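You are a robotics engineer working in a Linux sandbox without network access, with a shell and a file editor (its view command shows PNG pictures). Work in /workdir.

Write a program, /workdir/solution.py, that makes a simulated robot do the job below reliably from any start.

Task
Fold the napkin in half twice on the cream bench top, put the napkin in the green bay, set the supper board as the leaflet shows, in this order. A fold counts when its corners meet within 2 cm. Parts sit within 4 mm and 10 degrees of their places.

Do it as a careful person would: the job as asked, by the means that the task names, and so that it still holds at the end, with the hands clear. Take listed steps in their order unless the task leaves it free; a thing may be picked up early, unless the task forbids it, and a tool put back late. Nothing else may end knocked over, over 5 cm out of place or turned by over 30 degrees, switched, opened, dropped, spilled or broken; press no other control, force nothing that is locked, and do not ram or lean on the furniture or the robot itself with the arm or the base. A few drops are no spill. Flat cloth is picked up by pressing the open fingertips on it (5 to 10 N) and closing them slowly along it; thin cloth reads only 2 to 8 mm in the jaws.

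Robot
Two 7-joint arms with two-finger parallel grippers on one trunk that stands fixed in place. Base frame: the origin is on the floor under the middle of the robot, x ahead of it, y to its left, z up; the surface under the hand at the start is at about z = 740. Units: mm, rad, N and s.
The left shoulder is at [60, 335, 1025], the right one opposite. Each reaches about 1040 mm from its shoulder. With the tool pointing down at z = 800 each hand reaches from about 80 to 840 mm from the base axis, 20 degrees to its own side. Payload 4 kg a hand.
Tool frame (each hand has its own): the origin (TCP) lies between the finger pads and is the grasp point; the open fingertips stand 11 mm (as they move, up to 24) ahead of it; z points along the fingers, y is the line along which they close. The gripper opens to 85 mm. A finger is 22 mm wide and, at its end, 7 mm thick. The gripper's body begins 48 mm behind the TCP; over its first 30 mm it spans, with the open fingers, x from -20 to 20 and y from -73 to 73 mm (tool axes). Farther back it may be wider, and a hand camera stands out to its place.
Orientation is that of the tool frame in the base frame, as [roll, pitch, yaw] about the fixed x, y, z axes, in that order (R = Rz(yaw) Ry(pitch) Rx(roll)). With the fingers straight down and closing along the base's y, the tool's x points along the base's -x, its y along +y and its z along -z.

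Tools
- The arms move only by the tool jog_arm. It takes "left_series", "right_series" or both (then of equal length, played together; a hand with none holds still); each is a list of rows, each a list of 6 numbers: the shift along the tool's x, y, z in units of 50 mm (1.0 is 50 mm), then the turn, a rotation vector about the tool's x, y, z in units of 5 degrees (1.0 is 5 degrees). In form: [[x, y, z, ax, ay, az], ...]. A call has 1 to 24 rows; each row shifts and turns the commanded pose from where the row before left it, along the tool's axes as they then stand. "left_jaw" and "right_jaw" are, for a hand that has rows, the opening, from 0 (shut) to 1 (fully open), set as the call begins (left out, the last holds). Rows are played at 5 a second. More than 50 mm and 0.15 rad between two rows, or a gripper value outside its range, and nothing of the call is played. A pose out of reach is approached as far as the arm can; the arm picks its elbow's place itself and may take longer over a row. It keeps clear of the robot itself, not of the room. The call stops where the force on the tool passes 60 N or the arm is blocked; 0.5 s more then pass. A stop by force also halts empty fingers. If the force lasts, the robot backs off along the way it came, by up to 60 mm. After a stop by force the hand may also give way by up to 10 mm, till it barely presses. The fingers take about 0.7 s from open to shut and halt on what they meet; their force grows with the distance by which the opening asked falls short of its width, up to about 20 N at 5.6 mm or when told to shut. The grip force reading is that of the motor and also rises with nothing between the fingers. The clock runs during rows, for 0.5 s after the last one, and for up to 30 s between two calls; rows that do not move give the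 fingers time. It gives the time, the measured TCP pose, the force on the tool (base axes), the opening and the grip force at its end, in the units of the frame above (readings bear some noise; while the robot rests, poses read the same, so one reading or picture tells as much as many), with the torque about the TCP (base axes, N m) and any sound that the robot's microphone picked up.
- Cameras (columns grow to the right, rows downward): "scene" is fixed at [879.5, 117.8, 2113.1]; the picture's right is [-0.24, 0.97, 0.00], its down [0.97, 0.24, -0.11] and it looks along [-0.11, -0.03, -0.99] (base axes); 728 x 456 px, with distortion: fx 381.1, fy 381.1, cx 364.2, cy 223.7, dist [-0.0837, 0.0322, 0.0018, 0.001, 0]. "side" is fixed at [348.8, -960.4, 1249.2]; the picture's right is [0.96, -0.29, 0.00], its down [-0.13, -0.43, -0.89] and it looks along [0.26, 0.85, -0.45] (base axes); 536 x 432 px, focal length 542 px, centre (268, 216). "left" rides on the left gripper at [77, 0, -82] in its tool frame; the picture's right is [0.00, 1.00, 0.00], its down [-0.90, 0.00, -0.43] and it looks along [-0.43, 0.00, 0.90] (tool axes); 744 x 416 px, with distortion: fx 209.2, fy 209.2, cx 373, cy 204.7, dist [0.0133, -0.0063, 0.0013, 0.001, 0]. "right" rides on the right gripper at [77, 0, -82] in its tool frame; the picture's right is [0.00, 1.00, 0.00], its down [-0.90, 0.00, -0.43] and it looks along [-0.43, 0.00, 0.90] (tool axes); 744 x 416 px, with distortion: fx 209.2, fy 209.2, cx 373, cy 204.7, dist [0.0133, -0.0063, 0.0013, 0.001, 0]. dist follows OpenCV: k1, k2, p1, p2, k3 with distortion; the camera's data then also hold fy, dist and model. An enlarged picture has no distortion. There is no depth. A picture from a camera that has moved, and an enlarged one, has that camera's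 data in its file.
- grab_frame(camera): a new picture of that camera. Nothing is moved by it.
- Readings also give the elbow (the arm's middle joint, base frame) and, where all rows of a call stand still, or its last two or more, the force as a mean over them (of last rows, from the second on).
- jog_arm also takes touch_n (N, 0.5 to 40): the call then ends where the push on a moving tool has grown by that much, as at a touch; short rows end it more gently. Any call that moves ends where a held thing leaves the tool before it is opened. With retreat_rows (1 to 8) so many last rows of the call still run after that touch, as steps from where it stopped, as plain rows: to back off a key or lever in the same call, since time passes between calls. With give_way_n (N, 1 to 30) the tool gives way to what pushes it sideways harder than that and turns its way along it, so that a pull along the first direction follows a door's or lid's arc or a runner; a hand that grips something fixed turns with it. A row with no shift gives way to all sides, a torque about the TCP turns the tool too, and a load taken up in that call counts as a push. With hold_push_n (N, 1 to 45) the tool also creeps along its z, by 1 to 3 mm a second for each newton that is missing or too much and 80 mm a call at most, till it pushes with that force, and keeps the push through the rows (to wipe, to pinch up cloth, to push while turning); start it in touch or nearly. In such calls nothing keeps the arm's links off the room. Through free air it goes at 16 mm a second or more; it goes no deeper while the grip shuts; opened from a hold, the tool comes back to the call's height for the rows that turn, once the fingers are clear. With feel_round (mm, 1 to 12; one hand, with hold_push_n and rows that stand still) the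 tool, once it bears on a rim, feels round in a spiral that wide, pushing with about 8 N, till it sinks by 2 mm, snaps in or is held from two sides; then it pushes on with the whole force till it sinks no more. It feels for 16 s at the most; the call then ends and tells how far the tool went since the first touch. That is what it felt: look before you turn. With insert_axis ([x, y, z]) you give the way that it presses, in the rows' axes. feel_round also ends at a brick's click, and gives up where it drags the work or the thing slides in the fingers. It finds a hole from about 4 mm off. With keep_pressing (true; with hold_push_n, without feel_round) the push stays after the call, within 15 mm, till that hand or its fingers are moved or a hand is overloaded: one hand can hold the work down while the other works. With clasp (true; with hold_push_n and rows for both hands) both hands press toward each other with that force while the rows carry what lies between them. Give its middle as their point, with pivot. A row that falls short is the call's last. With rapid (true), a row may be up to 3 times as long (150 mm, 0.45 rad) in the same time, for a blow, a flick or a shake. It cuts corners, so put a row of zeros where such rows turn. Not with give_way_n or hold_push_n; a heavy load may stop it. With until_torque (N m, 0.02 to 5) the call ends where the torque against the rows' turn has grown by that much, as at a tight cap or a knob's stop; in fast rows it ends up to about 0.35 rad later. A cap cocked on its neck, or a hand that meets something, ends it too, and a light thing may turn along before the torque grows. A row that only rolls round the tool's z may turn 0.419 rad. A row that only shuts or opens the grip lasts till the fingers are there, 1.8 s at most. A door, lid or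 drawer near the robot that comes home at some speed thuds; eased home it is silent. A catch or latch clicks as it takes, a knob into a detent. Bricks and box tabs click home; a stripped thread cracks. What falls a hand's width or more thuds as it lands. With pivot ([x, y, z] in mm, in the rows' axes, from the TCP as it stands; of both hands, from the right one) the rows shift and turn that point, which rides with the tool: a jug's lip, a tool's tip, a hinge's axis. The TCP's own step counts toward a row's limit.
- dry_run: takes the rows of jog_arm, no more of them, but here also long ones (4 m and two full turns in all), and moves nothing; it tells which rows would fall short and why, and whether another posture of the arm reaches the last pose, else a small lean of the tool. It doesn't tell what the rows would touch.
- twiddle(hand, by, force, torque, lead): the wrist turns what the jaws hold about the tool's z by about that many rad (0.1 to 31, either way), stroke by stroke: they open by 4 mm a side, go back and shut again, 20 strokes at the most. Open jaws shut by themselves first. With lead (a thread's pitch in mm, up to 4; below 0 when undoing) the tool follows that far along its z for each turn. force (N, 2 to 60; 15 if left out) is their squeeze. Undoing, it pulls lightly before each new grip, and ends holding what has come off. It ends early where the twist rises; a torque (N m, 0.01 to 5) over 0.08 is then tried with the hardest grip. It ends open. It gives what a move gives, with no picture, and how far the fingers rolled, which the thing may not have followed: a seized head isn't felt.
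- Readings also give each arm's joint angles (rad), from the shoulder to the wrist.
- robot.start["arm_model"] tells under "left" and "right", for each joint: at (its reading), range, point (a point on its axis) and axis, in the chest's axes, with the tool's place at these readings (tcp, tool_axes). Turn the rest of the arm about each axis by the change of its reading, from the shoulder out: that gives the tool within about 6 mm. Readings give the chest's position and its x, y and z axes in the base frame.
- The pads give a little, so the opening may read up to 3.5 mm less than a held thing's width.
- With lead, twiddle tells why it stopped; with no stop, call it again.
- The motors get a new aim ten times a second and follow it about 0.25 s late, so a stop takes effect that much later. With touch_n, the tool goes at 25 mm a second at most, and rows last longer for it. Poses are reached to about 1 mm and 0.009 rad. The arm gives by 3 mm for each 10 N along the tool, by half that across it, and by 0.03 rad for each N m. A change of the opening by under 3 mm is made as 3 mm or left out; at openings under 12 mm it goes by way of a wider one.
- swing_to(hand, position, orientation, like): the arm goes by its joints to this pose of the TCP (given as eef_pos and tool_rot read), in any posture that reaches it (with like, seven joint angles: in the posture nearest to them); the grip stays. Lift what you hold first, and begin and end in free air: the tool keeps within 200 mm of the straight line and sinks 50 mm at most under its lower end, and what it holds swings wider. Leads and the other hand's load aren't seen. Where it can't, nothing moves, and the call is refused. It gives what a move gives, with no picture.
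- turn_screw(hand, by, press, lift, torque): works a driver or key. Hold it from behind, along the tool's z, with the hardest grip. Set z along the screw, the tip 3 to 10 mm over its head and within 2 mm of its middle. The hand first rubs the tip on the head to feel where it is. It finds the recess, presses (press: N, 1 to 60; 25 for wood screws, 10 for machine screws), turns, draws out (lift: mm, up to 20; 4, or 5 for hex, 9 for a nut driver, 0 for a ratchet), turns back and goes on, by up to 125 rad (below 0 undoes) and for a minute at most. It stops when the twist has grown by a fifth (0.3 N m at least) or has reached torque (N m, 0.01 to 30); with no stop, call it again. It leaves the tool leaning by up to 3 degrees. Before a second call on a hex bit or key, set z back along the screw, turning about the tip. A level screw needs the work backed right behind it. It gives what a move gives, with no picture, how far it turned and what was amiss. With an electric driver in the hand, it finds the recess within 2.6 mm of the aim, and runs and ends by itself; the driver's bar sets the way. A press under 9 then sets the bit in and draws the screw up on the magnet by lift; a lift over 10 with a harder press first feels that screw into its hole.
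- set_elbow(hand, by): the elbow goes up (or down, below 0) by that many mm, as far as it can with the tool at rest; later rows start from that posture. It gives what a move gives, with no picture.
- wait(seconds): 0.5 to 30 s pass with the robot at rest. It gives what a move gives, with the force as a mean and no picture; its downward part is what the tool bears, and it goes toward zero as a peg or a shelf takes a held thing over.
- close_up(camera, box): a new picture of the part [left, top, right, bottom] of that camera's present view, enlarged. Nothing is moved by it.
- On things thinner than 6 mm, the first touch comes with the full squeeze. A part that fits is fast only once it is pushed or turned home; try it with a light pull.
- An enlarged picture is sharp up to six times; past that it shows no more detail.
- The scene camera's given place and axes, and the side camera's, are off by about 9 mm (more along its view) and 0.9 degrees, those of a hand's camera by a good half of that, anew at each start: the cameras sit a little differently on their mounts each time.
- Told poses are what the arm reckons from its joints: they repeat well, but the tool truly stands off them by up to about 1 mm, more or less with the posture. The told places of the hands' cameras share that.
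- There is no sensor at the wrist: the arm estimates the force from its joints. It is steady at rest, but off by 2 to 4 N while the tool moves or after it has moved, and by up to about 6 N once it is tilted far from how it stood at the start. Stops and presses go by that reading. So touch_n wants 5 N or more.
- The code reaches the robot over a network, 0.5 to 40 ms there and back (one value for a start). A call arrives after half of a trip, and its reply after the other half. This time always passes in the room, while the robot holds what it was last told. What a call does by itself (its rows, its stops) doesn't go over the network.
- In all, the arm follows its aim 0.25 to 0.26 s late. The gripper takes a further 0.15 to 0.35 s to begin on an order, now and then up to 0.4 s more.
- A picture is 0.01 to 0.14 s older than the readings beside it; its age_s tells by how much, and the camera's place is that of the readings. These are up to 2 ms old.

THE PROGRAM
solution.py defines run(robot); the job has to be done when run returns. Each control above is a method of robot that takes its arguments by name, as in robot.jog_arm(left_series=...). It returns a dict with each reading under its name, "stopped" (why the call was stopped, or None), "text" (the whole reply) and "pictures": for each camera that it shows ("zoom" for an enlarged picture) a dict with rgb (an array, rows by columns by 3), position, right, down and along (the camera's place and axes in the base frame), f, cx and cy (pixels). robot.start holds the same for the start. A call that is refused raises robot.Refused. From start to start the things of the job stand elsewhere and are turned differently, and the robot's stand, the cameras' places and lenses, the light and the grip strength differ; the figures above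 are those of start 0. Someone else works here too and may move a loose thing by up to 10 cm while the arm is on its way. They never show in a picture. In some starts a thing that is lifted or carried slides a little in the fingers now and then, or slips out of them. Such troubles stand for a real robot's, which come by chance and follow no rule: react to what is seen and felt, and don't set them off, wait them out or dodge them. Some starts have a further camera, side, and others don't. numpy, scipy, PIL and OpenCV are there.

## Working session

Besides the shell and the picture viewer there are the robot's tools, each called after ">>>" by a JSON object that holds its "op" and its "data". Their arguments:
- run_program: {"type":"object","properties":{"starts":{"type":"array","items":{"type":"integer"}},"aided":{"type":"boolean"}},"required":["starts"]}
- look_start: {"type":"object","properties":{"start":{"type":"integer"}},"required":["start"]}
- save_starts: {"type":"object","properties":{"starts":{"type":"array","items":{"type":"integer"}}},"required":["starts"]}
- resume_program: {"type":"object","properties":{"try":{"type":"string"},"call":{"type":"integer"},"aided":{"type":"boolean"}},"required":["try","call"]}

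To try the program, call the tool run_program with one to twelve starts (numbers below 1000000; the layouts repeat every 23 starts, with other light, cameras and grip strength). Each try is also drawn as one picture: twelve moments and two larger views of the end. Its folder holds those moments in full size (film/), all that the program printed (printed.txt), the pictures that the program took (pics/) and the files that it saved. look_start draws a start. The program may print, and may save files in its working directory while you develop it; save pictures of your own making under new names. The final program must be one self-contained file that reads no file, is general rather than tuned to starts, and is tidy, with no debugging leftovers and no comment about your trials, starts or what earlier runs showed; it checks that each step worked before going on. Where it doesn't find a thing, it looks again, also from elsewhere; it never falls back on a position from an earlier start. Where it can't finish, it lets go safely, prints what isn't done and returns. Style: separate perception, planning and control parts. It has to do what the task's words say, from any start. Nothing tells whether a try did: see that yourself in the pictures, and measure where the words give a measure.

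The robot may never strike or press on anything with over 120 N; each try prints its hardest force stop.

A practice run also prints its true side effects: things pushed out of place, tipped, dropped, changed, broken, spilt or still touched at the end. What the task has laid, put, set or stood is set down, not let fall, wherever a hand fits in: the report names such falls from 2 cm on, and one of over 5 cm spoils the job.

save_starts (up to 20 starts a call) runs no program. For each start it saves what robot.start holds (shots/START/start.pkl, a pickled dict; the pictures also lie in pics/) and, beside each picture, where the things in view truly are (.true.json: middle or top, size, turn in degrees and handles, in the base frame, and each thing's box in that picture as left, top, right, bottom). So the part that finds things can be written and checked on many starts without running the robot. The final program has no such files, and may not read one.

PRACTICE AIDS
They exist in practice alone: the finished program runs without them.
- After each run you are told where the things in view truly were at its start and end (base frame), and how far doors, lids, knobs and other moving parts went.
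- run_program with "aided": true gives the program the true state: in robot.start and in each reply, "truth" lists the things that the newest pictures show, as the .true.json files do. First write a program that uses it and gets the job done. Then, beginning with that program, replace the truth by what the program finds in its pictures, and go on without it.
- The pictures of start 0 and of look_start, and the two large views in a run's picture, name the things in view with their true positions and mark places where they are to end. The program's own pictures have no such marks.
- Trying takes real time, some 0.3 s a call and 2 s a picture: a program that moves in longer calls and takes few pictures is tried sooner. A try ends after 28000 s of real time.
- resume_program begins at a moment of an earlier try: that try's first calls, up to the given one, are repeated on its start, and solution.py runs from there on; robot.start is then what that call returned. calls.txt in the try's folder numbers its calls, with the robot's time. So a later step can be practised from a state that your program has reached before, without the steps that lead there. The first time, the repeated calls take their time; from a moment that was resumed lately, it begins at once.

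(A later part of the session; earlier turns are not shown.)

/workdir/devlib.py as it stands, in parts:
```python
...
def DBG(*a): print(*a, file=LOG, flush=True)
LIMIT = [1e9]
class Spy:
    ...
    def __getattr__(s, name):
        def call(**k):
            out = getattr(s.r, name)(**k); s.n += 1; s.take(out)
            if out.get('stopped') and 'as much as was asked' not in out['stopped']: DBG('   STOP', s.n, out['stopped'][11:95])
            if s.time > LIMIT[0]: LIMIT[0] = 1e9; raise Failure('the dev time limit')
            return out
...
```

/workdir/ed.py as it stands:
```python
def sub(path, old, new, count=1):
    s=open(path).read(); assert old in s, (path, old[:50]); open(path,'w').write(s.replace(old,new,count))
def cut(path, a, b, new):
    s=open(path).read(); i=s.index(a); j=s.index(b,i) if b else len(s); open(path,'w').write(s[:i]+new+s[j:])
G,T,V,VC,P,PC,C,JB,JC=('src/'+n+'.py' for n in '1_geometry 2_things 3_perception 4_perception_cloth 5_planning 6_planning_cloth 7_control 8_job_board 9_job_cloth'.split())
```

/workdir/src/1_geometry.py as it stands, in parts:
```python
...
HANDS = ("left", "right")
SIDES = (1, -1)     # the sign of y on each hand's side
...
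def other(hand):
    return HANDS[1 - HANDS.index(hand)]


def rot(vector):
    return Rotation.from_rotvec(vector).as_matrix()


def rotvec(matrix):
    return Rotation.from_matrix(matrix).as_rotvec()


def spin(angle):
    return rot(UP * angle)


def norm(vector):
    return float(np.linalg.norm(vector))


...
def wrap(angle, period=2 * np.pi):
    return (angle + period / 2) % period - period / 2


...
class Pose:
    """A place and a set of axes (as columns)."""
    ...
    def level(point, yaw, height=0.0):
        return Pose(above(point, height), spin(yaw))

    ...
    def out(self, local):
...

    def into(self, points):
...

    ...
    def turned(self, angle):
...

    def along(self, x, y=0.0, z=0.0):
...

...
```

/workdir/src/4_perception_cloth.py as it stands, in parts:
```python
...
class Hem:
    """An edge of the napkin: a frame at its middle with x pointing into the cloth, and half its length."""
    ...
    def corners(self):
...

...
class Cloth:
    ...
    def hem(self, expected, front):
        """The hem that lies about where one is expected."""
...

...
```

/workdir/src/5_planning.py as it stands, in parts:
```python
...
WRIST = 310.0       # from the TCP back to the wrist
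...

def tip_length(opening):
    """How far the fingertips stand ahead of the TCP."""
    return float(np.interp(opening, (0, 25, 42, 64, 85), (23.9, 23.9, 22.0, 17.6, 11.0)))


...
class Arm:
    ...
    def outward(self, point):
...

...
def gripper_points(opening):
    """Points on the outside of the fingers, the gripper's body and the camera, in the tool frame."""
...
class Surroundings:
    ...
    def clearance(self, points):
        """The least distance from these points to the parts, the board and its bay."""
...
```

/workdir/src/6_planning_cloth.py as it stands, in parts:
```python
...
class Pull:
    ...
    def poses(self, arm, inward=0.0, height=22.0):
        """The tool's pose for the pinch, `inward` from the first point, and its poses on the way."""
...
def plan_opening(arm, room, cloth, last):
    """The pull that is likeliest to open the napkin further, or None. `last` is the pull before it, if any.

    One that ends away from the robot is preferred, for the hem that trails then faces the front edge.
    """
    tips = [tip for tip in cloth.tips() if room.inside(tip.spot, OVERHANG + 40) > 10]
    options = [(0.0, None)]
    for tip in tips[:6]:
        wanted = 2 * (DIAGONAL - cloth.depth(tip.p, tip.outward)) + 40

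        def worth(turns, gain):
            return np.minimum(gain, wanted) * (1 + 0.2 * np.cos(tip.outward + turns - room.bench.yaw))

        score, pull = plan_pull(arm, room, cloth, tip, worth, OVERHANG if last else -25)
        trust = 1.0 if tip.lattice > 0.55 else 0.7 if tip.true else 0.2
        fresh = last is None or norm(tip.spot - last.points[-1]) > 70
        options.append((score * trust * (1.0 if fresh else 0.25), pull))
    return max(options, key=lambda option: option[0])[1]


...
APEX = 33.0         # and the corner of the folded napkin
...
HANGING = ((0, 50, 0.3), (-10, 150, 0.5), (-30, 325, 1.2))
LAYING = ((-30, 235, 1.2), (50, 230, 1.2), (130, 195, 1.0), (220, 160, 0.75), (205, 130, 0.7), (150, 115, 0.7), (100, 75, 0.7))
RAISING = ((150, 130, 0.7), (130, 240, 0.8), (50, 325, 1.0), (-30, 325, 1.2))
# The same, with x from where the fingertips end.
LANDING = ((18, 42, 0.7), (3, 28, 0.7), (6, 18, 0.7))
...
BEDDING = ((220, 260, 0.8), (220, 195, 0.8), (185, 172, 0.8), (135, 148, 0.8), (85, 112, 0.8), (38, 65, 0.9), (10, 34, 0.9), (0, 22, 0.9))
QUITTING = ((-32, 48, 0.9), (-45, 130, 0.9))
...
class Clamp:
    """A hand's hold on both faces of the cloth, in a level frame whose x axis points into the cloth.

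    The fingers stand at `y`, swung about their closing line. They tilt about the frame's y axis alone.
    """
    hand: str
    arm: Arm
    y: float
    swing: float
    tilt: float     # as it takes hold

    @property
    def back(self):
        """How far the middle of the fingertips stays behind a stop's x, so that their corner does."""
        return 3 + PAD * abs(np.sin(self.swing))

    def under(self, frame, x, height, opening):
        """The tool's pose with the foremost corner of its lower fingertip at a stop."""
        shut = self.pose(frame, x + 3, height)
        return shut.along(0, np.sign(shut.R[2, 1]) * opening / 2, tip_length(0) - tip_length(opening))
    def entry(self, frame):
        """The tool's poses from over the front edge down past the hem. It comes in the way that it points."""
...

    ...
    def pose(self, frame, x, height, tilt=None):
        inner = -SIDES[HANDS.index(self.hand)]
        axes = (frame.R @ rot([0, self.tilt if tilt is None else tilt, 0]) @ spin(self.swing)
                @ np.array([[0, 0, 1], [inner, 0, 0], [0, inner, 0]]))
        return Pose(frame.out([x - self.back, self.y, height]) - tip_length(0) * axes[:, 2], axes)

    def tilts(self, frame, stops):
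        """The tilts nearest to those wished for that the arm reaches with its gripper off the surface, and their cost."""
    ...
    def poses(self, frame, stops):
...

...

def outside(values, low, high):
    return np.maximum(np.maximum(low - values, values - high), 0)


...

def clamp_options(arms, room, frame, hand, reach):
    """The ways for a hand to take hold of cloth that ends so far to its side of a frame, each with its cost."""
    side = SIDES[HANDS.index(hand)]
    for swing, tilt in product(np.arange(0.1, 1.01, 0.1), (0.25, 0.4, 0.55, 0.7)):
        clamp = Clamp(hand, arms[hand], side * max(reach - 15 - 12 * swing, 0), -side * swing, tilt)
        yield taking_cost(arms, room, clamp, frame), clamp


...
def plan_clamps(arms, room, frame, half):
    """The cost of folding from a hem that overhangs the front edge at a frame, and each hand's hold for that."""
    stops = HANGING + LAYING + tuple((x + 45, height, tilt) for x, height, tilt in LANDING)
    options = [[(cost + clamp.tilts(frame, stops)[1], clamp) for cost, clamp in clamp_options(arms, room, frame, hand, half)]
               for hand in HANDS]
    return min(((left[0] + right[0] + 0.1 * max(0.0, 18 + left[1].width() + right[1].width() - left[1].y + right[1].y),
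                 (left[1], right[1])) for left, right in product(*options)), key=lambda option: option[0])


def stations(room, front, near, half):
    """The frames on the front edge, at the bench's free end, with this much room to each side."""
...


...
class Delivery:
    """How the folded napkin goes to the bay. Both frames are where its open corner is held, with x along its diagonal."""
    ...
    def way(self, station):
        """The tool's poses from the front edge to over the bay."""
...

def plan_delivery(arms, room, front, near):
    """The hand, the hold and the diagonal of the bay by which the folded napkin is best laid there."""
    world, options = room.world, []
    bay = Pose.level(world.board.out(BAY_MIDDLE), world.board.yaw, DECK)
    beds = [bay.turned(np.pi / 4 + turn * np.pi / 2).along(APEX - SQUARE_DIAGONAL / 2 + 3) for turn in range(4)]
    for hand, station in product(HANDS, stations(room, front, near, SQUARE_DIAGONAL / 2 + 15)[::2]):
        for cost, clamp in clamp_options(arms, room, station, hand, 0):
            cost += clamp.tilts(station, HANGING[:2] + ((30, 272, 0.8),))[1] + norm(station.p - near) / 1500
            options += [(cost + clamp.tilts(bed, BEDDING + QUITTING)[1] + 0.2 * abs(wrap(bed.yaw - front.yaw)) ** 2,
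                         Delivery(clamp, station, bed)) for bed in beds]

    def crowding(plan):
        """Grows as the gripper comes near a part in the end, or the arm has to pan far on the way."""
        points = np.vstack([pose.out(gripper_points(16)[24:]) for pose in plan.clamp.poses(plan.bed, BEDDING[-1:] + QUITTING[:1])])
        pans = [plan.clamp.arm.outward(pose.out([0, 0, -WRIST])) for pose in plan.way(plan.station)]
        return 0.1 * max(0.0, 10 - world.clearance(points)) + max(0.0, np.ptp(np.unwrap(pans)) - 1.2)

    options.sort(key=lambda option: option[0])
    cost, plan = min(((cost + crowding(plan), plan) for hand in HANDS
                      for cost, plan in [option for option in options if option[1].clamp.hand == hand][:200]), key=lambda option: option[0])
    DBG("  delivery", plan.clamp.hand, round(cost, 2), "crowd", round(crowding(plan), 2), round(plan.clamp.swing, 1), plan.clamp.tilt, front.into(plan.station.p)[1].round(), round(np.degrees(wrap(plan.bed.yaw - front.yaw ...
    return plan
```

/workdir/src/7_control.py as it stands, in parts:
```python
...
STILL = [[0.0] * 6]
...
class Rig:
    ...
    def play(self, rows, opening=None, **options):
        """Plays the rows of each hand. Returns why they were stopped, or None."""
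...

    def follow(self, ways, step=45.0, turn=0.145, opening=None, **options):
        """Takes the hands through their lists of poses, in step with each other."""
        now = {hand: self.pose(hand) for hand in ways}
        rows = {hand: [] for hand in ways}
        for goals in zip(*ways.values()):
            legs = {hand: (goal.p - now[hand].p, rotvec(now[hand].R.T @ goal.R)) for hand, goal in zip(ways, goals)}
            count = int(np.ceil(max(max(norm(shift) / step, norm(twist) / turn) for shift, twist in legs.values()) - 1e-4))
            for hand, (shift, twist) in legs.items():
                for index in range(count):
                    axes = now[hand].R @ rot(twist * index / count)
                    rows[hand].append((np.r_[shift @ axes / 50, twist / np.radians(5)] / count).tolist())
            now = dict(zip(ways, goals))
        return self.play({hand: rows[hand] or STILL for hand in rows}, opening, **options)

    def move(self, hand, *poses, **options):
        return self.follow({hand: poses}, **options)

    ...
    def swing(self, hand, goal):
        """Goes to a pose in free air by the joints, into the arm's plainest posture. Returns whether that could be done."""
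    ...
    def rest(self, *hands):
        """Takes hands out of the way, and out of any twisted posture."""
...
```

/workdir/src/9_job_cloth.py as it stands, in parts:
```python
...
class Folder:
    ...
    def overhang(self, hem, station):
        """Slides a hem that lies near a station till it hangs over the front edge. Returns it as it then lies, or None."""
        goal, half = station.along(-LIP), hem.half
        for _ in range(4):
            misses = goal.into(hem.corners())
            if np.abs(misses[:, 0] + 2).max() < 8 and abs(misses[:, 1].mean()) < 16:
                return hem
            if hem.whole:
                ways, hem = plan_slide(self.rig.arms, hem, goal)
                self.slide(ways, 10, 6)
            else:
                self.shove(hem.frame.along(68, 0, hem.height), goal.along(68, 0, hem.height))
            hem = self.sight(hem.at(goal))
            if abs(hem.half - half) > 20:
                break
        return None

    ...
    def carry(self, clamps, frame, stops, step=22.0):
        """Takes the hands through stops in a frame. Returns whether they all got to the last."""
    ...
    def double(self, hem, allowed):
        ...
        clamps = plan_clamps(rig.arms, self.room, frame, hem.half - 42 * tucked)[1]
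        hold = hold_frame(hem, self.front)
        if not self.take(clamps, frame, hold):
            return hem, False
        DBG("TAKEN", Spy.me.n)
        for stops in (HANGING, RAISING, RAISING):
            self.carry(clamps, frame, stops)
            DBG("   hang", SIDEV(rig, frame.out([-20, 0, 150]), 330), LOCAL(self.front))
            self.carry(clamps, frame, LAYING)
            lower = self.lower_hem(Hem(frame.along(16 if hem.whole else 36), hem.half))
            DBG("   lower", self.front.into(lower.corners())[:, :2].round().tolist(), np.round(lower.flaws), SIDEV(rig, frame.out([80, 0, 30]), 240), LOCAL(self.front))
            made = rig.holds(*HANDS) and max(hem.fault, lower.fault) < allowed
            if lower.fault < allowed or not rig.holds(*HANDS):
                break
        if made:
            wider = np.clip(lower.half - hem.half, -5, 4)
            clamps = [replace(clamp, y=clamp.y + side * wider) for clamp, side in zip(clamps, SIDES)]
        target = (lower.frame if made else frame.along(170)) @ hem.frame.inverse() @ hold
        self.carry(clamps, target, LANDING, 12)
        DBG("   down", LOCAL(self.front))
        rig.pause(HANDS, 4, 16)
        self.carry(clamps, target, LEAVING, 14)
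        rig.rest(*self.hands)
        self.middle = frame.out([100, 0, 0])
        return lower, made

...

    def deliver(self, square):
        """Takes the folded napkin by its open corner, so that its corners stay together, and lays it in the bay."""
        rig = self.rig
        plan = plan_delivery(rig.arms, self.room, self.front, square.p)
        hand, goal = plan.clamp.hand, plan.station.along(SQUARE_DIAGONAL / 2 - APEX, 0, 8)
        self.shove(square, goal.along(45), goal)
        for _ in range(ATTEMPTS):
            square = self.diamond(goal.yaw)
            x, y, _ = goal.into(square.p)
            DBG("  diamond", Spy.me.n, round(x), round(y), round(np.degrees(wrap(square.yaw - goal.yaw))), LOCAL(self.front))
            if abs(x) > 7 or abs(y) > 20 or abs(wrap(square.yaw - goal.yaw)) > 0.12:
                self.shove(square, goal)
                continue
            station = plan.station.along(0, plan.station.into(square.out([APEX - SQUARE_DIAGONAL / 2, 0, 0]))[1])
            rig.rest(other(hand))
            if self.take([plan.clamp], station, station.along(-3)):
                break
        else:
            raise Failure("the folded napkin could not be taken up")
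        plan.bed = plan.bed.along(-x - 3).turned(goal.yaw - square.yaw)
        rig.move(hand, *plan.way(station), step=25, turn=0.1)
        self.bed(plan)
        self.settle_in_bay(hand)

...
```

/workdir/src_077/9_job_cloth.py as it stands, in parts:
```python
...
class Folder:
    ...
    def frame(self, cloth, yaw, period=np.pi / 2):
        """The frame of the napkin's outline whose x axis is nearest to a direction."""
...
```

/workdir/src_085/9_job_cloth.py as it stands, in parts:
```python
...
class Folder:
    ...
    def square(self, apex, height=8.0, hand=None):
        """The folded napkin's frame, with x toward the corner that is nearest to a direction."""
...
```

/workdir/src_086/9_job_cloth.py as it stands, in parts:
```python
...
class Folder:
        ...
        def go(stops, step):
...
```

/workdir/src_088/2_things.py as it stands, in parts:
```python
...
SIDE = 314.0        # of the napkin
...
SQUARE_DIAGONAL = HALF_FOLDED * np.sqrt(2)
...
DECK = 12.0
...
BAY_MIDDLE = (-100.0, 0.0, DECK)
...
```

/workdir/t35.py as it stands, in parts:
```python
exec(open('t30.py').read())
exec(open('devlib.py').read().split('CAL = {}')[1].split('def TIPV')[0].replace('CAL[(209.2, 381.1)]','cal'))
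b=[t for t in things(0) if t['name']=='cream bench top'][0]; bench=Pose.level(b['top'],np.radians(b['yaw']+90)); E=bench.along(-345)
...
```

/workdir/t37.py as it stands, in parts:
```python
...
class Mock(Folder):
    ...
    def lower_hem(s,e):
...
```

```bash
cd /workdir && cat t39.py; cat lg.py | head -60; grep -h "   lower" runs/091_*/log.txt runs/089_*/log.txt | sed 's/s[0-9][0-9]  z.*\[\[/ [[/' | cut -c1-150
```

```text
# offline: lower hem by each camera.  t39.py run
import sys
exec(open('t30.py').read().split('def looks')[0])
np.set_printoptions(precision=0,suppress=True)
for d in sorted(glob.glob(f'runs/{sys.argv[1]}_start*')):
    L=open(d+'/log.txt').read().split('\n'); s=int(d.split('start')[1])
    b=[t for t in things(s%23) if t['name']=='cream bench top'][0]; E=Pose.level(b['top'],np.radians(b['yaw']+90)).along(-350)
    cal=eval([l for l in L if l.startswith('CAL')][0].split('] = ')[1])
    f=[l for l in L if l.startswith('front')][0]; m=re.findall(r'-?\d+\.\d*',f); front=E.along(float(m[0]),float(m[1])).turned(np.radians(float(m[3])))
    calls=open(d+'/calls.txt').read().split('\n'); zs=[int(c.split()[0]) for c in calls if 'close_up' in c]
    F=dict(zip(zs,sorted(glob.glob(d+'/pics/*_zoom.png'))))
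    for i,l in enumerate(L):
        if l.startswith('TAKEN'):
            n=int(l.split()[1]); low=[x for x in L[i:] if x.startswith('   lower')]
            hem=[x for x in L[:i] if x.startswith('  hem ')][-1]
            if not low: continue
            hc=np.array(json.loads(re.findall(r'\[\[.*?\]\]',hem)[0])); half=(hc[0,1]-hc[1,1])/2
            if half>100: continue
            C=np.array(json.loads(re.findall(r'\[\[-?\d+,-?\d+,-?\d+\].*\]\]',low[0])[-1])); C=C[C[:,2]<20]
            ex=Hem(front.along(22,hc[:,1].mean()),half); out=[]
            for side in SIDES:
                for k,h in enumerate(HANDS):
                    v=View(pic(F[[z for z in zs if z>n+3][k]]),np.array(cal[h][0]),cal[h][1])
                    try: p,fl=Cloth(v,ex.frame.along(30,side*(half-30),ex.height),110).corner(ex,side,front); out.append(f'{h[0]}{front.into(p)[:2]} {fl:.0f}')
                    except Unseen: out.append('-')
                out.append('|')
            print(s,*out,C[:,:2].tolist())
import sys,re,glob,json
import numpy as np
# lg.py run [starts] : compact history of the face-grasp job
def C(l):
    m=re.findall(r'\[\[-?\d+,-?\d+,-?\d+\].*\]\]',l); return np.array(json.loads(m[-1])) if m else None
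def mx(c): return int(max(np.linalg.norm(a-b) for a in c for b in c))
def near(c): return '/'.join('%d,%d'%(q[0],q[2]) for q in c if q[0]<5)
def nums(s): return ','.join(str(int(float(x))) for x in s.split())
for d in sorted(glob.glob(f'runs/{sys.argv[1]}_start*'),key=lambda d:int(d.split('start')[1])):
    s=d.split('start')[1]
    if len(sys.argv)>2 and s not in sys.argv[2:]: continue
    out=[]
    for l in open(d+'/log.txt').read().split('\n'):
        w=l.split()
        if not w: continue
        c=C(l)
        if w[0]=='pull': out.append('pull')
        elif w[0]=='pinch' and w[2]=='0.0,': out.append('MISS')
        elif w[0]=='slide': out.append('sl%d'%l.count(':'))
        elif w[0]=='hem': out.append('h['+nums(re.findall(r'\]\] \[([^\]]*)\]',l)[0])+']'+('<'+near(c)+'>' if c is not None else ''))
        elif w[0]=='shut': out.append('W'+'/'.join(re.findall(r'\((\d+\.\d), array',l))+('<'+near(c)+'>' if c is not None else ''))
        elif w[0]=='lower': out.append('L['+nums(re.findall(r'\]\] \[([^\]]*)\]',l)[0])+']')
        elif w[0]=='FOLD1':
            g=''
            if c is not None: D=np.linalg.norm(c[:,None]-c,axis=2); g='=%d/%d'%min(((D[0,1],D[2,3]),(D[0,3],D[1,2])),key=sum)
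            out.append('\n    F1@%s[%s]%s'%(w[1],nums(l.split('[')[1].split(']')[0]),g))
        elif w[0]=='FOLD2': out.append('\n    F2@%s[%s]%s'%(w[1],nums(l.split('[')[1].split(']')[0]),'=%d'%mx(c) if c is not None else ''))
        elif w[0] in('TAKEN','PEEL','TURNED','DONE'): out.append(w[0][:2]+'@'+w[1])
        elif w[0]=='diamond': out.append('dia(%s)'%','.join(w[2:5])+('<'+near(c)+'>' if c is not None else ''))
        elif w[:2]==['over','bay']: out.append('ob'+w[3])
        elif w[0]=='delivery': out.append('del:'+w[1][0]+w[2])
        elif w[:2]==['in','bay']: out.append('BAY'+l.split(w[2],1)[1].split('[[')[0].replace('  ',' ')+('=%d'%mx(c) if c is not None else ''))
        elif w[0]=='at' and max(int(x) for x in re.findall(r'\((\d+), \d+\.\d\)',l))>8: out.append('!at'+l.strip()[2:60])
        elif w[0]=='not' or 'STOP' in l or w[0]=='short' or l.startswith('the ') or l.startswith('no '): out.append('!'+l.strip()[:44])
    print(s,' '.join(out))
   lower [[7.0, 160.0], [-9.0, -148.0]] [5. 0.]  [[-17,-147,0],[85,-164,78],[81,142,85],[3,160,3]]
   lower [[37.0, -7.0], [45.0, -162.0]] [2. 8.]  [[91,3,72],[75,-4,87],[36,-15,1],[36,-3,3]]
   lower [[16.0, 318.0], [22.0, 16.0]] [1. 3.]  [[11,321,3],[16,13,1],[86,16,85],[85,325,82]]
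   lower [[39.0, 216.0], [40.0, 64.0]] [1. 3.]  [[34,220,1],[81,219,85],[83,215,84],[33,214,1]]
   lower [[19.0, 173.0], [19.0, -133.0]] [3. 1.]  [[13,-136,2],[86,-139,85],[83,173,85],[14,176,1]]
   lower [[25.0, 145.0], [24.0, -5.0]] [3. 2.]  [[78,144,85],[77,142,86],[24,147,1],[24,151,3]]
   lower [[19.0, 194.0], [15.0, -113.0]] [3. 1.]  [[11,-116,1],[84,-119,85],[85,194,85],[14,197,1]]
   lower [[24.0, 110.0], [19.0, -42.0]] [1. 1.]  [[16,-46,1],[19,-47,1],[81,-53,82],[83,-60,80]]
   lower [[24.0, 248.0], [25.0, -58.0]] [3. 1.]  [[19,-59,7],[85,-63,87],[81,251,86],[20,250,1]]
   lower [[31.0, 172.0], [30.0, 21.0]] [2. 1.]  [[77,164,88],[79,165,87],[31,174,1],[33,178,3]]
   lower [[29.0, 123.0], [12.0, -179.0]] [3. 3.]  [[25,128,3],[8,-183,1],[84,-195,79],[85,109,83]]
   lower [[35.0, -51.0], [42.0, -198.0]] [1. 5.]  [[31,-47,1],[81,-49,83],[80,-54,84],[29,-61,1]]
   lower [[-0.0, 238.0], [6.0, -26.0]] [1. 4.]  [[1,-29,7],[65,-12,57],[72,204,9],[0,281,1]]
   lower [[5.0, 252.0], [5.0, -24.0]] [13.  4.]  [[0,-27,6],[65,-11,56],[77,199,11],[5,282,1]]
   lower [[-3.0, 242.0], [-8.0, -16.0]] [7. 1.]  [[-10,-21,5],[68,-12,55],[74,199,8],[10,279,1]]
   lower [[6.0, 251.0], [16.0, -55.0]] [2. 2.]  [[84,-47,86],[14,-62,1],[3,251,4],[82,258,83]]
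   lower [[33.0, 166.0], [29.0, 14.0]] [2. 2.]  [[80,153,87],[79,151,86],[33,168,1],[32,167,1]]
   lower [[9.0, 197.0], [-3.0, -104.0]] [3. 3.]  [[-8,-108,0],[87,-124,83],[85,188,84],[5,199,1]]
   lower [[44.0, 127.0], [42.0, -22.0]] [3. 2.]  [[100,125,68],[80,122,86],[48,132,1],[44,131,2]]
   lower [[-1.0, 169.0], [19.0, -133.0]] [3. 2.]  [[-5,169,-2],[14,-135,1],[83,-131,85],[87,185,82]]
   lower [[44.0, 198.0], [43.0, 51.0]] [3. 1.]  [[82,25,81],[40,44,2],[46,44,1],[80,39,84]]
   lower [[16.0, 230.0], [12.0, -75.0]] [2. 1.]  [[8,-77,6],[84,-87,82],[86,225,85],[11,232,1]]
   lower [[36.0, 132.0], [28.0, -19.0]] [6. 2.]  [[81,120,85],[82,116,85],[32,126,1],[35,138,5]]
   lower [[9.0, 242.0], [13.0, -63.0]] [3. 1.]  [[8,-67,1],[85,-67,85],[82,243,83],[2,244,1]]
   lower [[37.0, 179.0], [51.0, 26.0]] [3. 5.]  [[77,192,87],[78,193,86],[34,179,1],[35,183,1]]
   lower [[8.0, 172.0], [-3.0, -131.0]] [2. 4.]  [[-8,-132,0],[86,-152,83],[85,162,84],[4,174,1]]
   lower [[32.0, 86.0], [28.0, -67.0]] [3. 2.]  [[83,78,82],[79,73,86],[32,82,2],[33,90,2]]
   lower [[17.0, 197.0], [18.0, -108.0]] [2. 1.]  [[14,-111,4],[84,-117,84],[84,196,86],[12,199,1]]
   lower [[40.0, 128.0], [29.0, -22.0]] [6. 4.]  [[83,107,83],[80,105,86],[44,134,1],[38,132,6]]
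   lower [[7.0, 159.0], [-12.0, -149.0]] [4. 1.]  [[-18,-147,-1],[83,-166,78],[82,146,84],[4,158,14]]
   lower [[35.0, -16.0], [46.0, -157.0]] [ 3. 22.]  [[77,5,83],[75,-3,85],[37,-14,1],[35,-12,1]]
   lower [[40.0, -16.0], [49.0, -155.0]] [ 3. 19.]  [[77,6,84],[76,-1,86],[41,-12,1],[39,-13,2]]
   lower [[42.0, -15.0], [50.0, -156.0]] [ 3. 21.]  [[78,7,84],[77,-2,86],[43,-10,1],[41,-12,2]]
   lower [[14.0, 240.0], [17.0, -68.0]] [2. 1.]  [[12,-70,4],[83,-71,86],[81,241,86],[13,242,1]]
   lower [[34.0, 173.0], [47.0, 22.0]] [3. 3.]  [[78,178,88],[79,178,88],[36,174,1],[38,177,4]]
   lower [[14.0, 321.0], [-0.0, 16.0]] [2. 3.]  [[-6,10,1],[116,51,46],[83,308,85],[11,322,4]]
   lower [[3.0, 316.0], [19.0, 39.0]] [ 2. 21.]  [[80,11,87],[52,55,1],[3,317,1],[82,314,85]]
   lower [[10.0, 314.0], [31.0, 44.0]] [ 2. 24.]  [[82,10,88],[65,53,1],[10,315,1],[81,316,85]]
   lower [[4.0, 317.0], [21.0, 46.0]] [ 1. 24.]  [[81,10,87],[54,55,1],[3,317,1],[81,317,85]]
   lower [[8.0, 165.0], [18.0, -141.0]] [3. 3.]  [[12,-144,1],[85,-137,86],[83,172,83],[3,167,1]]
   lower [[38.0, 130.0], [29.0, -17.0]] [3. 3.]  [[95,118,71],[77,119,87],[38,136,1],[36,136,2]]
   lower [[26.0, 108.0], [31.0, -195.0]] [2. 1.]  [[27,-203,2],[81,-201,80],[82,108,87],[22,110,1]]
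   lower [[46.0, -51.0], [47.0, -201.0]] [3. 3.]  [[75,-60,87],[73,-59,90],[44,-54,2],[46,-47,2]]
   lower [[13.0, 247.0], [18.0, -29.0]] [11.  1.]  [[13,-34,1],[83,-34,84],[89,199,78],[8,227,12]]
   lower [[5.0, 236.0], [6.0, -33.0]] [7. 1.]  [[81,-37,87],[4,-40,1],[5,214,1],[81,222,88]]
   lower [[15.0, 250.0], [13.0, -27.0]] [12.  1.]  [[7,-32,1],[82,-34,85],[86,222,83],[9,230,4]]
   lower [[-1.0, 244.0], [-3.0, -30.0]] [11.  2.]  [[79,-36,86],[-5,-37,1],[-2,222,1],[80,222,88]]
   lower [[20.0, 178.0], [21.0, -128.0]] [3. 3.]  [[17,-132,2],[84,-131,87],[84,179,84],[14,176,1]]
   lower [[41.0, 191.0], [34.0, 37.0]] [3. 2.]  [[32,32,5],[32,36,1],[81,34,82],[83,26,80]]
```

```bash
cd /workdir && cp -r src src_091
python3 - <<'E'
from ed import *
# laying
sub(PC,"""LAYING = ((-30, 235, 1.2), (50, 230, 1.2), (130, 195, 1.0), (220, 160, 0.75), (205, 130, 0.7), (150, 115, 0.7), (100, 75, 0.7))
""","""DRAPING = ((-30, 235, 1.2), (50, 230, 1.2))
LAYING = ((130, 195, 1.0), (220, 160, 0.75), (205, 130, 0.7), (150, 115, 0.7), (100, 75, 0.7))
SLACK = 16.0        # how much farther a single layer is drawn, since it sags more
""")
sub(PC,"""    stops = HANGING + LAYING + tuple((x + 45, height, tilt) for x, height, tilt in LANDING)
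""","""    stops = HANGING + DRAPING + shifted(LAYING, SLACK * (half > SIDE / 3)) + shifted(LANDING, 45)
""")
sub(PC,"""def outside(values, low, high):""","""def shifted(stops, by):
    return tuple((x + by, height, tilt) for x, height, tilt in stops)


def outside(values, low, high):""")
sub(JC,"""            self.carry(clamps, frame, LAYING)
            lower = self.lower_hem(Hem(frame.along(16 if hem.whole else 36), hem.half))
""","""            self.carry(clamps, frame, DRAPING + shifted(LAYING, SLACK * hem.whole))
            lower = self.lower_hem(Hem(frame.along(34), hem.half))
""")
sub(JC,"frame.along(170))","frame.along(180))")
# overhang tolerance
sub(JC,"""        for _ in range(4):
            misses = goal.into(hem.corners())
            if np.abs(misses[:, 0] + 2).max() < 8 and abs(misses[:, 1].mean()) < 16:
""","""        for attempt in range(4):
            misses = goal.into(hem.corners())
            if not outside(misses[:, 0], -11 - 3 * attempt, 6).any() and abs(misses[:, 1].mean()) < 16:
""")
# clamp with a camera side
sub(PC,"""    tilt: float     # as it takes hold
""","""    tilt: float     # as it takes hold
    facing: int     # the sign of y on the camera's side
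""")
sub(PC,"""        inner = -SIDES[HANDS.index(self.hand)]
        axes = (frame.R @ rot([0, self.tilt if tilt is None else tilt, 0]) @ spin(self.swing)
                @ np.array([[0, 0, 1], [inner, 0, 0], [0, inner, 0]]))
""","""        axes = (frame.R @ rot([0, self.tilt if tilt is None else tilt, 0]) @ spin(self.swing)
                @ np.array([[0, 0, 1], [self.facing, 0, 0], [0, self.facing, 0]]))
""")
sub(PC,"""def clamp_options(arms, room, frame, hand, reach):
    \"\"\"The ways for a hand to take hold of cloth that ends so far to its side of a frame, each with its cost.\"\"\"
""","""def clamp_options(arms, room, frame, hand, reach, inward=1):
    \"\"\"The ways for a hand to take hold of cloth that ends so far to its side of a frame, each with its cost.

    Its camera is on the other hand's side, unless `inward` is -1.
    \"\"\"
""")
sub(PC,"-side * swing, tilt)","-side * swing, tilt, -side * inward)")
s=open(PC).read(); i=s.index("def plan_delivery(")
s=s[:i].rstrip('\n')+'''

    def rehearsal(self):
        """The tool's poses in outline, from before it takes hold till it has let go."""
        return [*self.clamp.entry(self.station)[2:], *self.way(self.station), *self.clamp.poses(self.bed, BEDDING[3::2] + QUITTING)]


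def plan_deliveries(arms, room, front, near):
    """The ways to lay the folded napkin in the bay, the best first: one for each hand, side of its camera and diagonal."""
    world, options = room.world, {}
    bay = Pose.level(world.board.out(BAY_MIDDLE), world.board.yaw, DECK)
    beds = [bay.turned(np.pi / 4 + turn * np.pi / 2).along(APEX - SQUARE_DIAGONAL / 2 + 3) for turn in range(4)]
    for hand, inward, station in product(HANDS, SIDES, stations(room, front, near, SQUARE_DIAGONAL / 2 + 15)[::2]):
        for cost, clamp in clamp_options(arms, room, station, hand, 0, inward):
            cost += clamp.tilts(station, HANGING[:2] + ((30, 272, 0.8),))[1] + norm(station.p - near) / 1500 - 0.15 * inward
            for index, bed in enumerate(beds):
                bedding = clamp.tilts(bed, BEDDING + QUITTING)[1] + 0.2 * wrap(bed.yaw - front.yaw) ** 2
                options.setdefault((hand, inward, index), []).append((cost + bedding, Delivery(clamp, station, bed)))

    def crowding(plan):
        """Grows as the gripper comes near a part in the end, or the arm has to pan far on the way."""
        points = np.vstack([pose.out(gripper_points(16)[24:]) for pose in plan.clamp.poses(plan.bed, BEDDING[-1:] + QUITTING[:1])])
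        pans = [plan.clamp.arm.outward(pose.out([0, 0, -WRIST])) for pose in plan.way(plan.station)]
        return 0.1 * max(0.0, 10 - world.clearance(points)) + max(0.0, np.ptp(np.unwrap(pans)) - 1.2)

    best = [min(((cost + crowding(plan), plan) for cost, plan in sorted(group, key=price)[:30]), key=price)
            for group in options.values()]
    best.sort(key=price)
    DBG("  delivery", [(p.clamp.hand[0], round(c, 2), p.clamp.facing, round(p.clamp.swing, 1), p.clamp.tilt, round(front.into(p.station.p)[1]), round(np.degrees(wrap(p.bed.yaw - front.yaw)))) for c, p in best[:5]])
    return [plan for cost, plan in best if cost < best[0][0] + 2.5]
'''
s=s.replace("key=lambda option: option[0]","key=price")
open(PC,'w').write(s)
sub(P,"""def tip_length(opening):""","""def price(option):
    \"\"\"The figure that an option is rated by, which comes first in it.\"\"\"
    return option[0]


def tip_length(opening):""")
# rows
cut(C,"    def follow(self, ways","    def move(self, hand",'''    def rows(self, ways, step, turn):
        """The rows that take the hands through their lists of poses, in step with each other."""
        now = {hand: self.pose(hand) for hand in ways}
        rows = {hand: [] for hand in ways}
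        for goals in zip(*ways.values()):
            legs = {hand: (goal.p - now[hand].p, rotvec(now[hand].R.T @ goal.R)) for hand, goal in zip(ways, goals)}
            count = int(np.ceil(max(max(norm(shift) / step, norm(twist) / turn) for shift, twist in legs.values()) - 1e-4))
            for hand, (shift, twist) in legs.items():
                for index in range(count):
                    axes = now[hand].R @ rot(twist * index / count)
                    rows[hand].append((np.r_[shift @ axes / 50, twist / np.radians(5)] / count).tolist())
            now = dict(zip(ways, goals))
        return {hand: rows[hand] or STILL for hand in rows}

    def follow(self, ways, step=45.0, turn=0.145, opening=None, **options):
        return self.play(self.rows(ways, step, turn), opening, **options)

    def could_follow(self, ways):
        """Whether the hands would get through their lists of poses from where they stand. Nothing moves."""
        reply = self.robot.dry_run(**{hand + "_series": rows for hand, rows in self.rows(ways, 1000, np.pi).items()})
        DBG("   dry", reply["text"][:400])
        return not any(hand + " hand would fall short" in reply for hand in ways)

''')
sub(JC,"""    def deliver(self, square):""","""    def choose_delivery(self, square):
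        \"\"\"The best way to the bay that the arm's joints allow.\"\"\"
        rig = self.rig
        plans = plan_deliveries(rig.arms, self.room, self.front, square.p)
        for plan in plans:
            hand = plan.clamp.hand
            rig.rest(other(hand))
            if rig.swing(hand, plan.clamp.entry(plan.station)[0]) and rig.could_follow({hand: plan.rehearsal()}):
                break
        else:
            plan = plans[0]
        rig.rest(*HANDS)
        return plan

    def deliver(self, square):""")
sub(JC,"plan = plan_delivery(rig.arms, self.room, self.front, square.p)","plan = self.choose_delivery(square)")
s=open('devlib.py').read()
s=s.replace("""            if s.time > LIMIT[0]""","""            if name != 'dry_run':
                odd = {k: v for k, v in out.items() if isinstance(v, str) and k not in ('text', 'stopped') and v}
                if odd: DBG('   NOTE', s.n, str(odd)[:260])
            if s.time > LIMIT[0]""")
open('devlib.py','w').write(s)
E
sed -n 1,60p t36.py; sed -n 1,80p t37.py
```

```text
import glob,pickle,time,sys
src=''.join(open(f).read() for f in sorted(glob.glob('src/[1-6]*.py')))
def DBG(*a): print(*a)
exec(compile(src,'src','exec'))
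from tru import things
np.set_printoptions(precision=2,suppress=True,legacy='1.25')
def setup(s):
    st=pickle.load(open(f'shots/{s}/start.pkl','rb')); th=things(s)
    arms={h:Arm(st['arm_model'][h],np.array(st['chest position'])) for h in HANDS}
    b=[t for t in th if t['name']=='cream bench top'][0]; bench=Pose.level(b['top'],np.radians(b['yaw']+90))
    bd=([t for t in th if t['name']=='supper board']+[0])[0]; bay=[t for t in th if 'bay' in t['name']][0]
    c=lambda t: np.array(t.get('centre',t.get('top')),float)
    bd=bd or {'centre':c(bay)+100*bench.R[:,1]*(1 if s%23 in (10,15) else -1)}
    board=Pose.level(c(bd),bearing(c(bd)-c(bay)))
    parts=[Part(k,Pose.level(c(t),np.radians(t.get('yaw',0)))) for t in th for k in KINDS if k.name==t['name']]
    return arms,Room(Surroundings(bench,board,parts)),bench.along(-350),bench
if __name__=='__main__':
  for s in map(int,sys.argv[1:]):
    arms,room,front,bench=setup(s); t=time.time(); print('==',s,[front.into(a.shoulder)[:2].round() for a in arms.values()])
    for half in (157,75):
        f=plan_station(arms,room,front,front.out([150,330,0]),half); cost,cl=plan_clamps(arms,room,f,half)
        print('   ',round(cost,2),[(round(c.swing,1),c.tilt,round(taking_cost(arms,room,c,f),2),np.round(c.tilts(f,HANGING+LAYING)[0],1).tolist()) for c in cl])
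    plan_delivery(arms,room,front,front.out([100,300,0])); print('   t',round(time.time()-t,1))
# mock run of the face-grasp Folder: kinematic robot, ideal cloth.  t37.py start
import sys,re,os,glob,json,pickle,time
os.chdir('/workdir'); src=open('solution.py').read().replace("open('log.txt', 'w')","sys.stdout")
exec(compile(src,'solution.py','exec'))
from tru import things
def SNAPC(*a): return ''
def PEEK(*a): return ''
SIDEV=TIPV=SNAPG=LOCAL=FRONT=PEEK
true_corners=lambda: np.zeros((4,3))
class Bot:
    Refused=KeyError
    def __init__(s,st): s.start=st; s.r={k:v for k,v in st.items() if k!='pictures'}; s.r['stopped']=None
    def jog_arm(s,**k):
        r=s.r=dict(s.r)
        for h in HANDS:
            if h+'_series' not in k: continue
            P=Pose(np.array(r[h+'_eef_pos'],float),Rotation.from_euler('xyz',r[h+'_tool_rot']).as_matrix())
            for row in k[h+'_series']:
                assert norm(row[:3])<=1.001 and norm(row[3:])*np.radians(5)<=.1501,row
                Q=P@Pose(np.array(row[:3])*50,rot(np.radians(5)*np.array(row[3:])))
                if k.get('touch_n') and Q.out([0,0,22])[2]<TOP+3: break
                P=Q; st=ARMS[h].stretch(P)
                if st>735 or st<250: print('   !! stretch',h,round(st),FR.into(P.p))
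            r[h+'_eef_pos']=P.p.tolist(); r[h+'_tool_rot']=Rotation.from_matrix(P.R).as_euler('xyz').tolist()
            if h+'_jaw' in k: r[h+'_width']=max(2.1,85*k[h+'_jaw'])
        return r
    def swing_to(s,hand,position,orientation,like):
        r=s.r=dict(s.r); r[hand+'_eef_pos']=position; r[hand+'_tool_rot']=orientation; r[hand+'_joint angles']=like; return r
class Fake:
    red,yellow='r','y'
    def sample(s,im,pts):
        l=S['fr'].into(pts)[...,:2]; h=np.array(S['h']); ins=(np.abs(l)<h).all(-1); line=(np.abs(wrap(h-np.abs(l)-HEM,CELL))<2.5).any(-1)&(np.abs(l)<h-8).all(-1)|((np.abs(wrap(h-np.abs(l)-HEM,CELL))<2.5)&(np.abs(l)<h-8)).any(-1)&(np.abs(l)<h-5).all(-1)
        line=((np.abs(wrap(h-np.abs(l)-HEM,CELL))<2.5)&(np.abs(l)<h-8)).any(-1)&(np.abs(l)<h-4).all(-1)
        return np.where(ins&~line,1.,.05).astype(np.float32) if im=='r' else np.where(ins,0.,.2).astype(np.float32)
s=int(sys.argv[1]); T=things(s); g=lambda n:[t for t in T if t['name']==n]
st=pickle.load(open(f'shots/{s}/start.pkl','rb'))
b=g('cream bench top')[0]; bench=Pose.level(b['top'],np.radians(b['yaw']+90)); FR=bench.along(-350)
bd=g('green bay')[0]; board=Pose.level(bd['top'],np.radians(bd['yaw'])); board=board.moved(board.R@[100,0,0])
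parts=[Part(k,Pose.level(t['centre'],np.radians(t.get('yaw',0)))) for k in {s.kind for s in LEAFLET} for t in g(k.name)]
class Place: pass
place=Place(); place.bench,place.board=bench,board; place.rig=Rig(Spy(Bot(st))); ARMS=place.rig.arms
S={'fr':FR.along(300,380).turned(float(sys.argv[2]) if len(sys.argv)>2 else .3),'h':[157,157]}
place.rig.look=lambda *a,**k: Fake()
place.rig.view_past_fingers=lambda hand,point,distance: (place.rig.travel(hand, ARMS[hand].vantage(place.rig.cameras[hand], point, distance, lean=0.15, aim=0.3)),Fake())[1]
class Mock(Folder):
    def find(s): return S['fr'].p
    def locate_front(s): return FR.along(0,FR.into(s.middle)[1])
    def slide(s,ways,*a):
        super().slide(ways,*a); w=list(ways.values())
        if len(w)==2: A,B=(Hem.between(w[0][k].p,w[1][k].p).frame for k in (0,-1))
        else: A,B=w[0][0],w[0][-1]
        q=B@A.inverse()@S['fr']; S['fr']=Pose.level(q.p,q.yaw)
    def lower_hem(s,e):
        S['fr']=e.frame.along(150); S['h']=[150,e.half]; return super().lower_hem(e)
    def double(s,hem,allowed):
        r=super().double(hem,allowed); S['fr']=r[0].frame.along(75); S['h']=[75.2,154 if hem.whole else 75.2]; return r
    def settle_in_bay(s,hand):
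        S['fr']=Pose.level(board.out(BAY_MIDDLE),board.yaw).along(25); super().settle_in_bay(hand)
f=Mock(place,Surroundings(bench,board,parts)); t0=time.time()
f.fold_and_deliver(); print('mock done',round(time.time()-t0))
```

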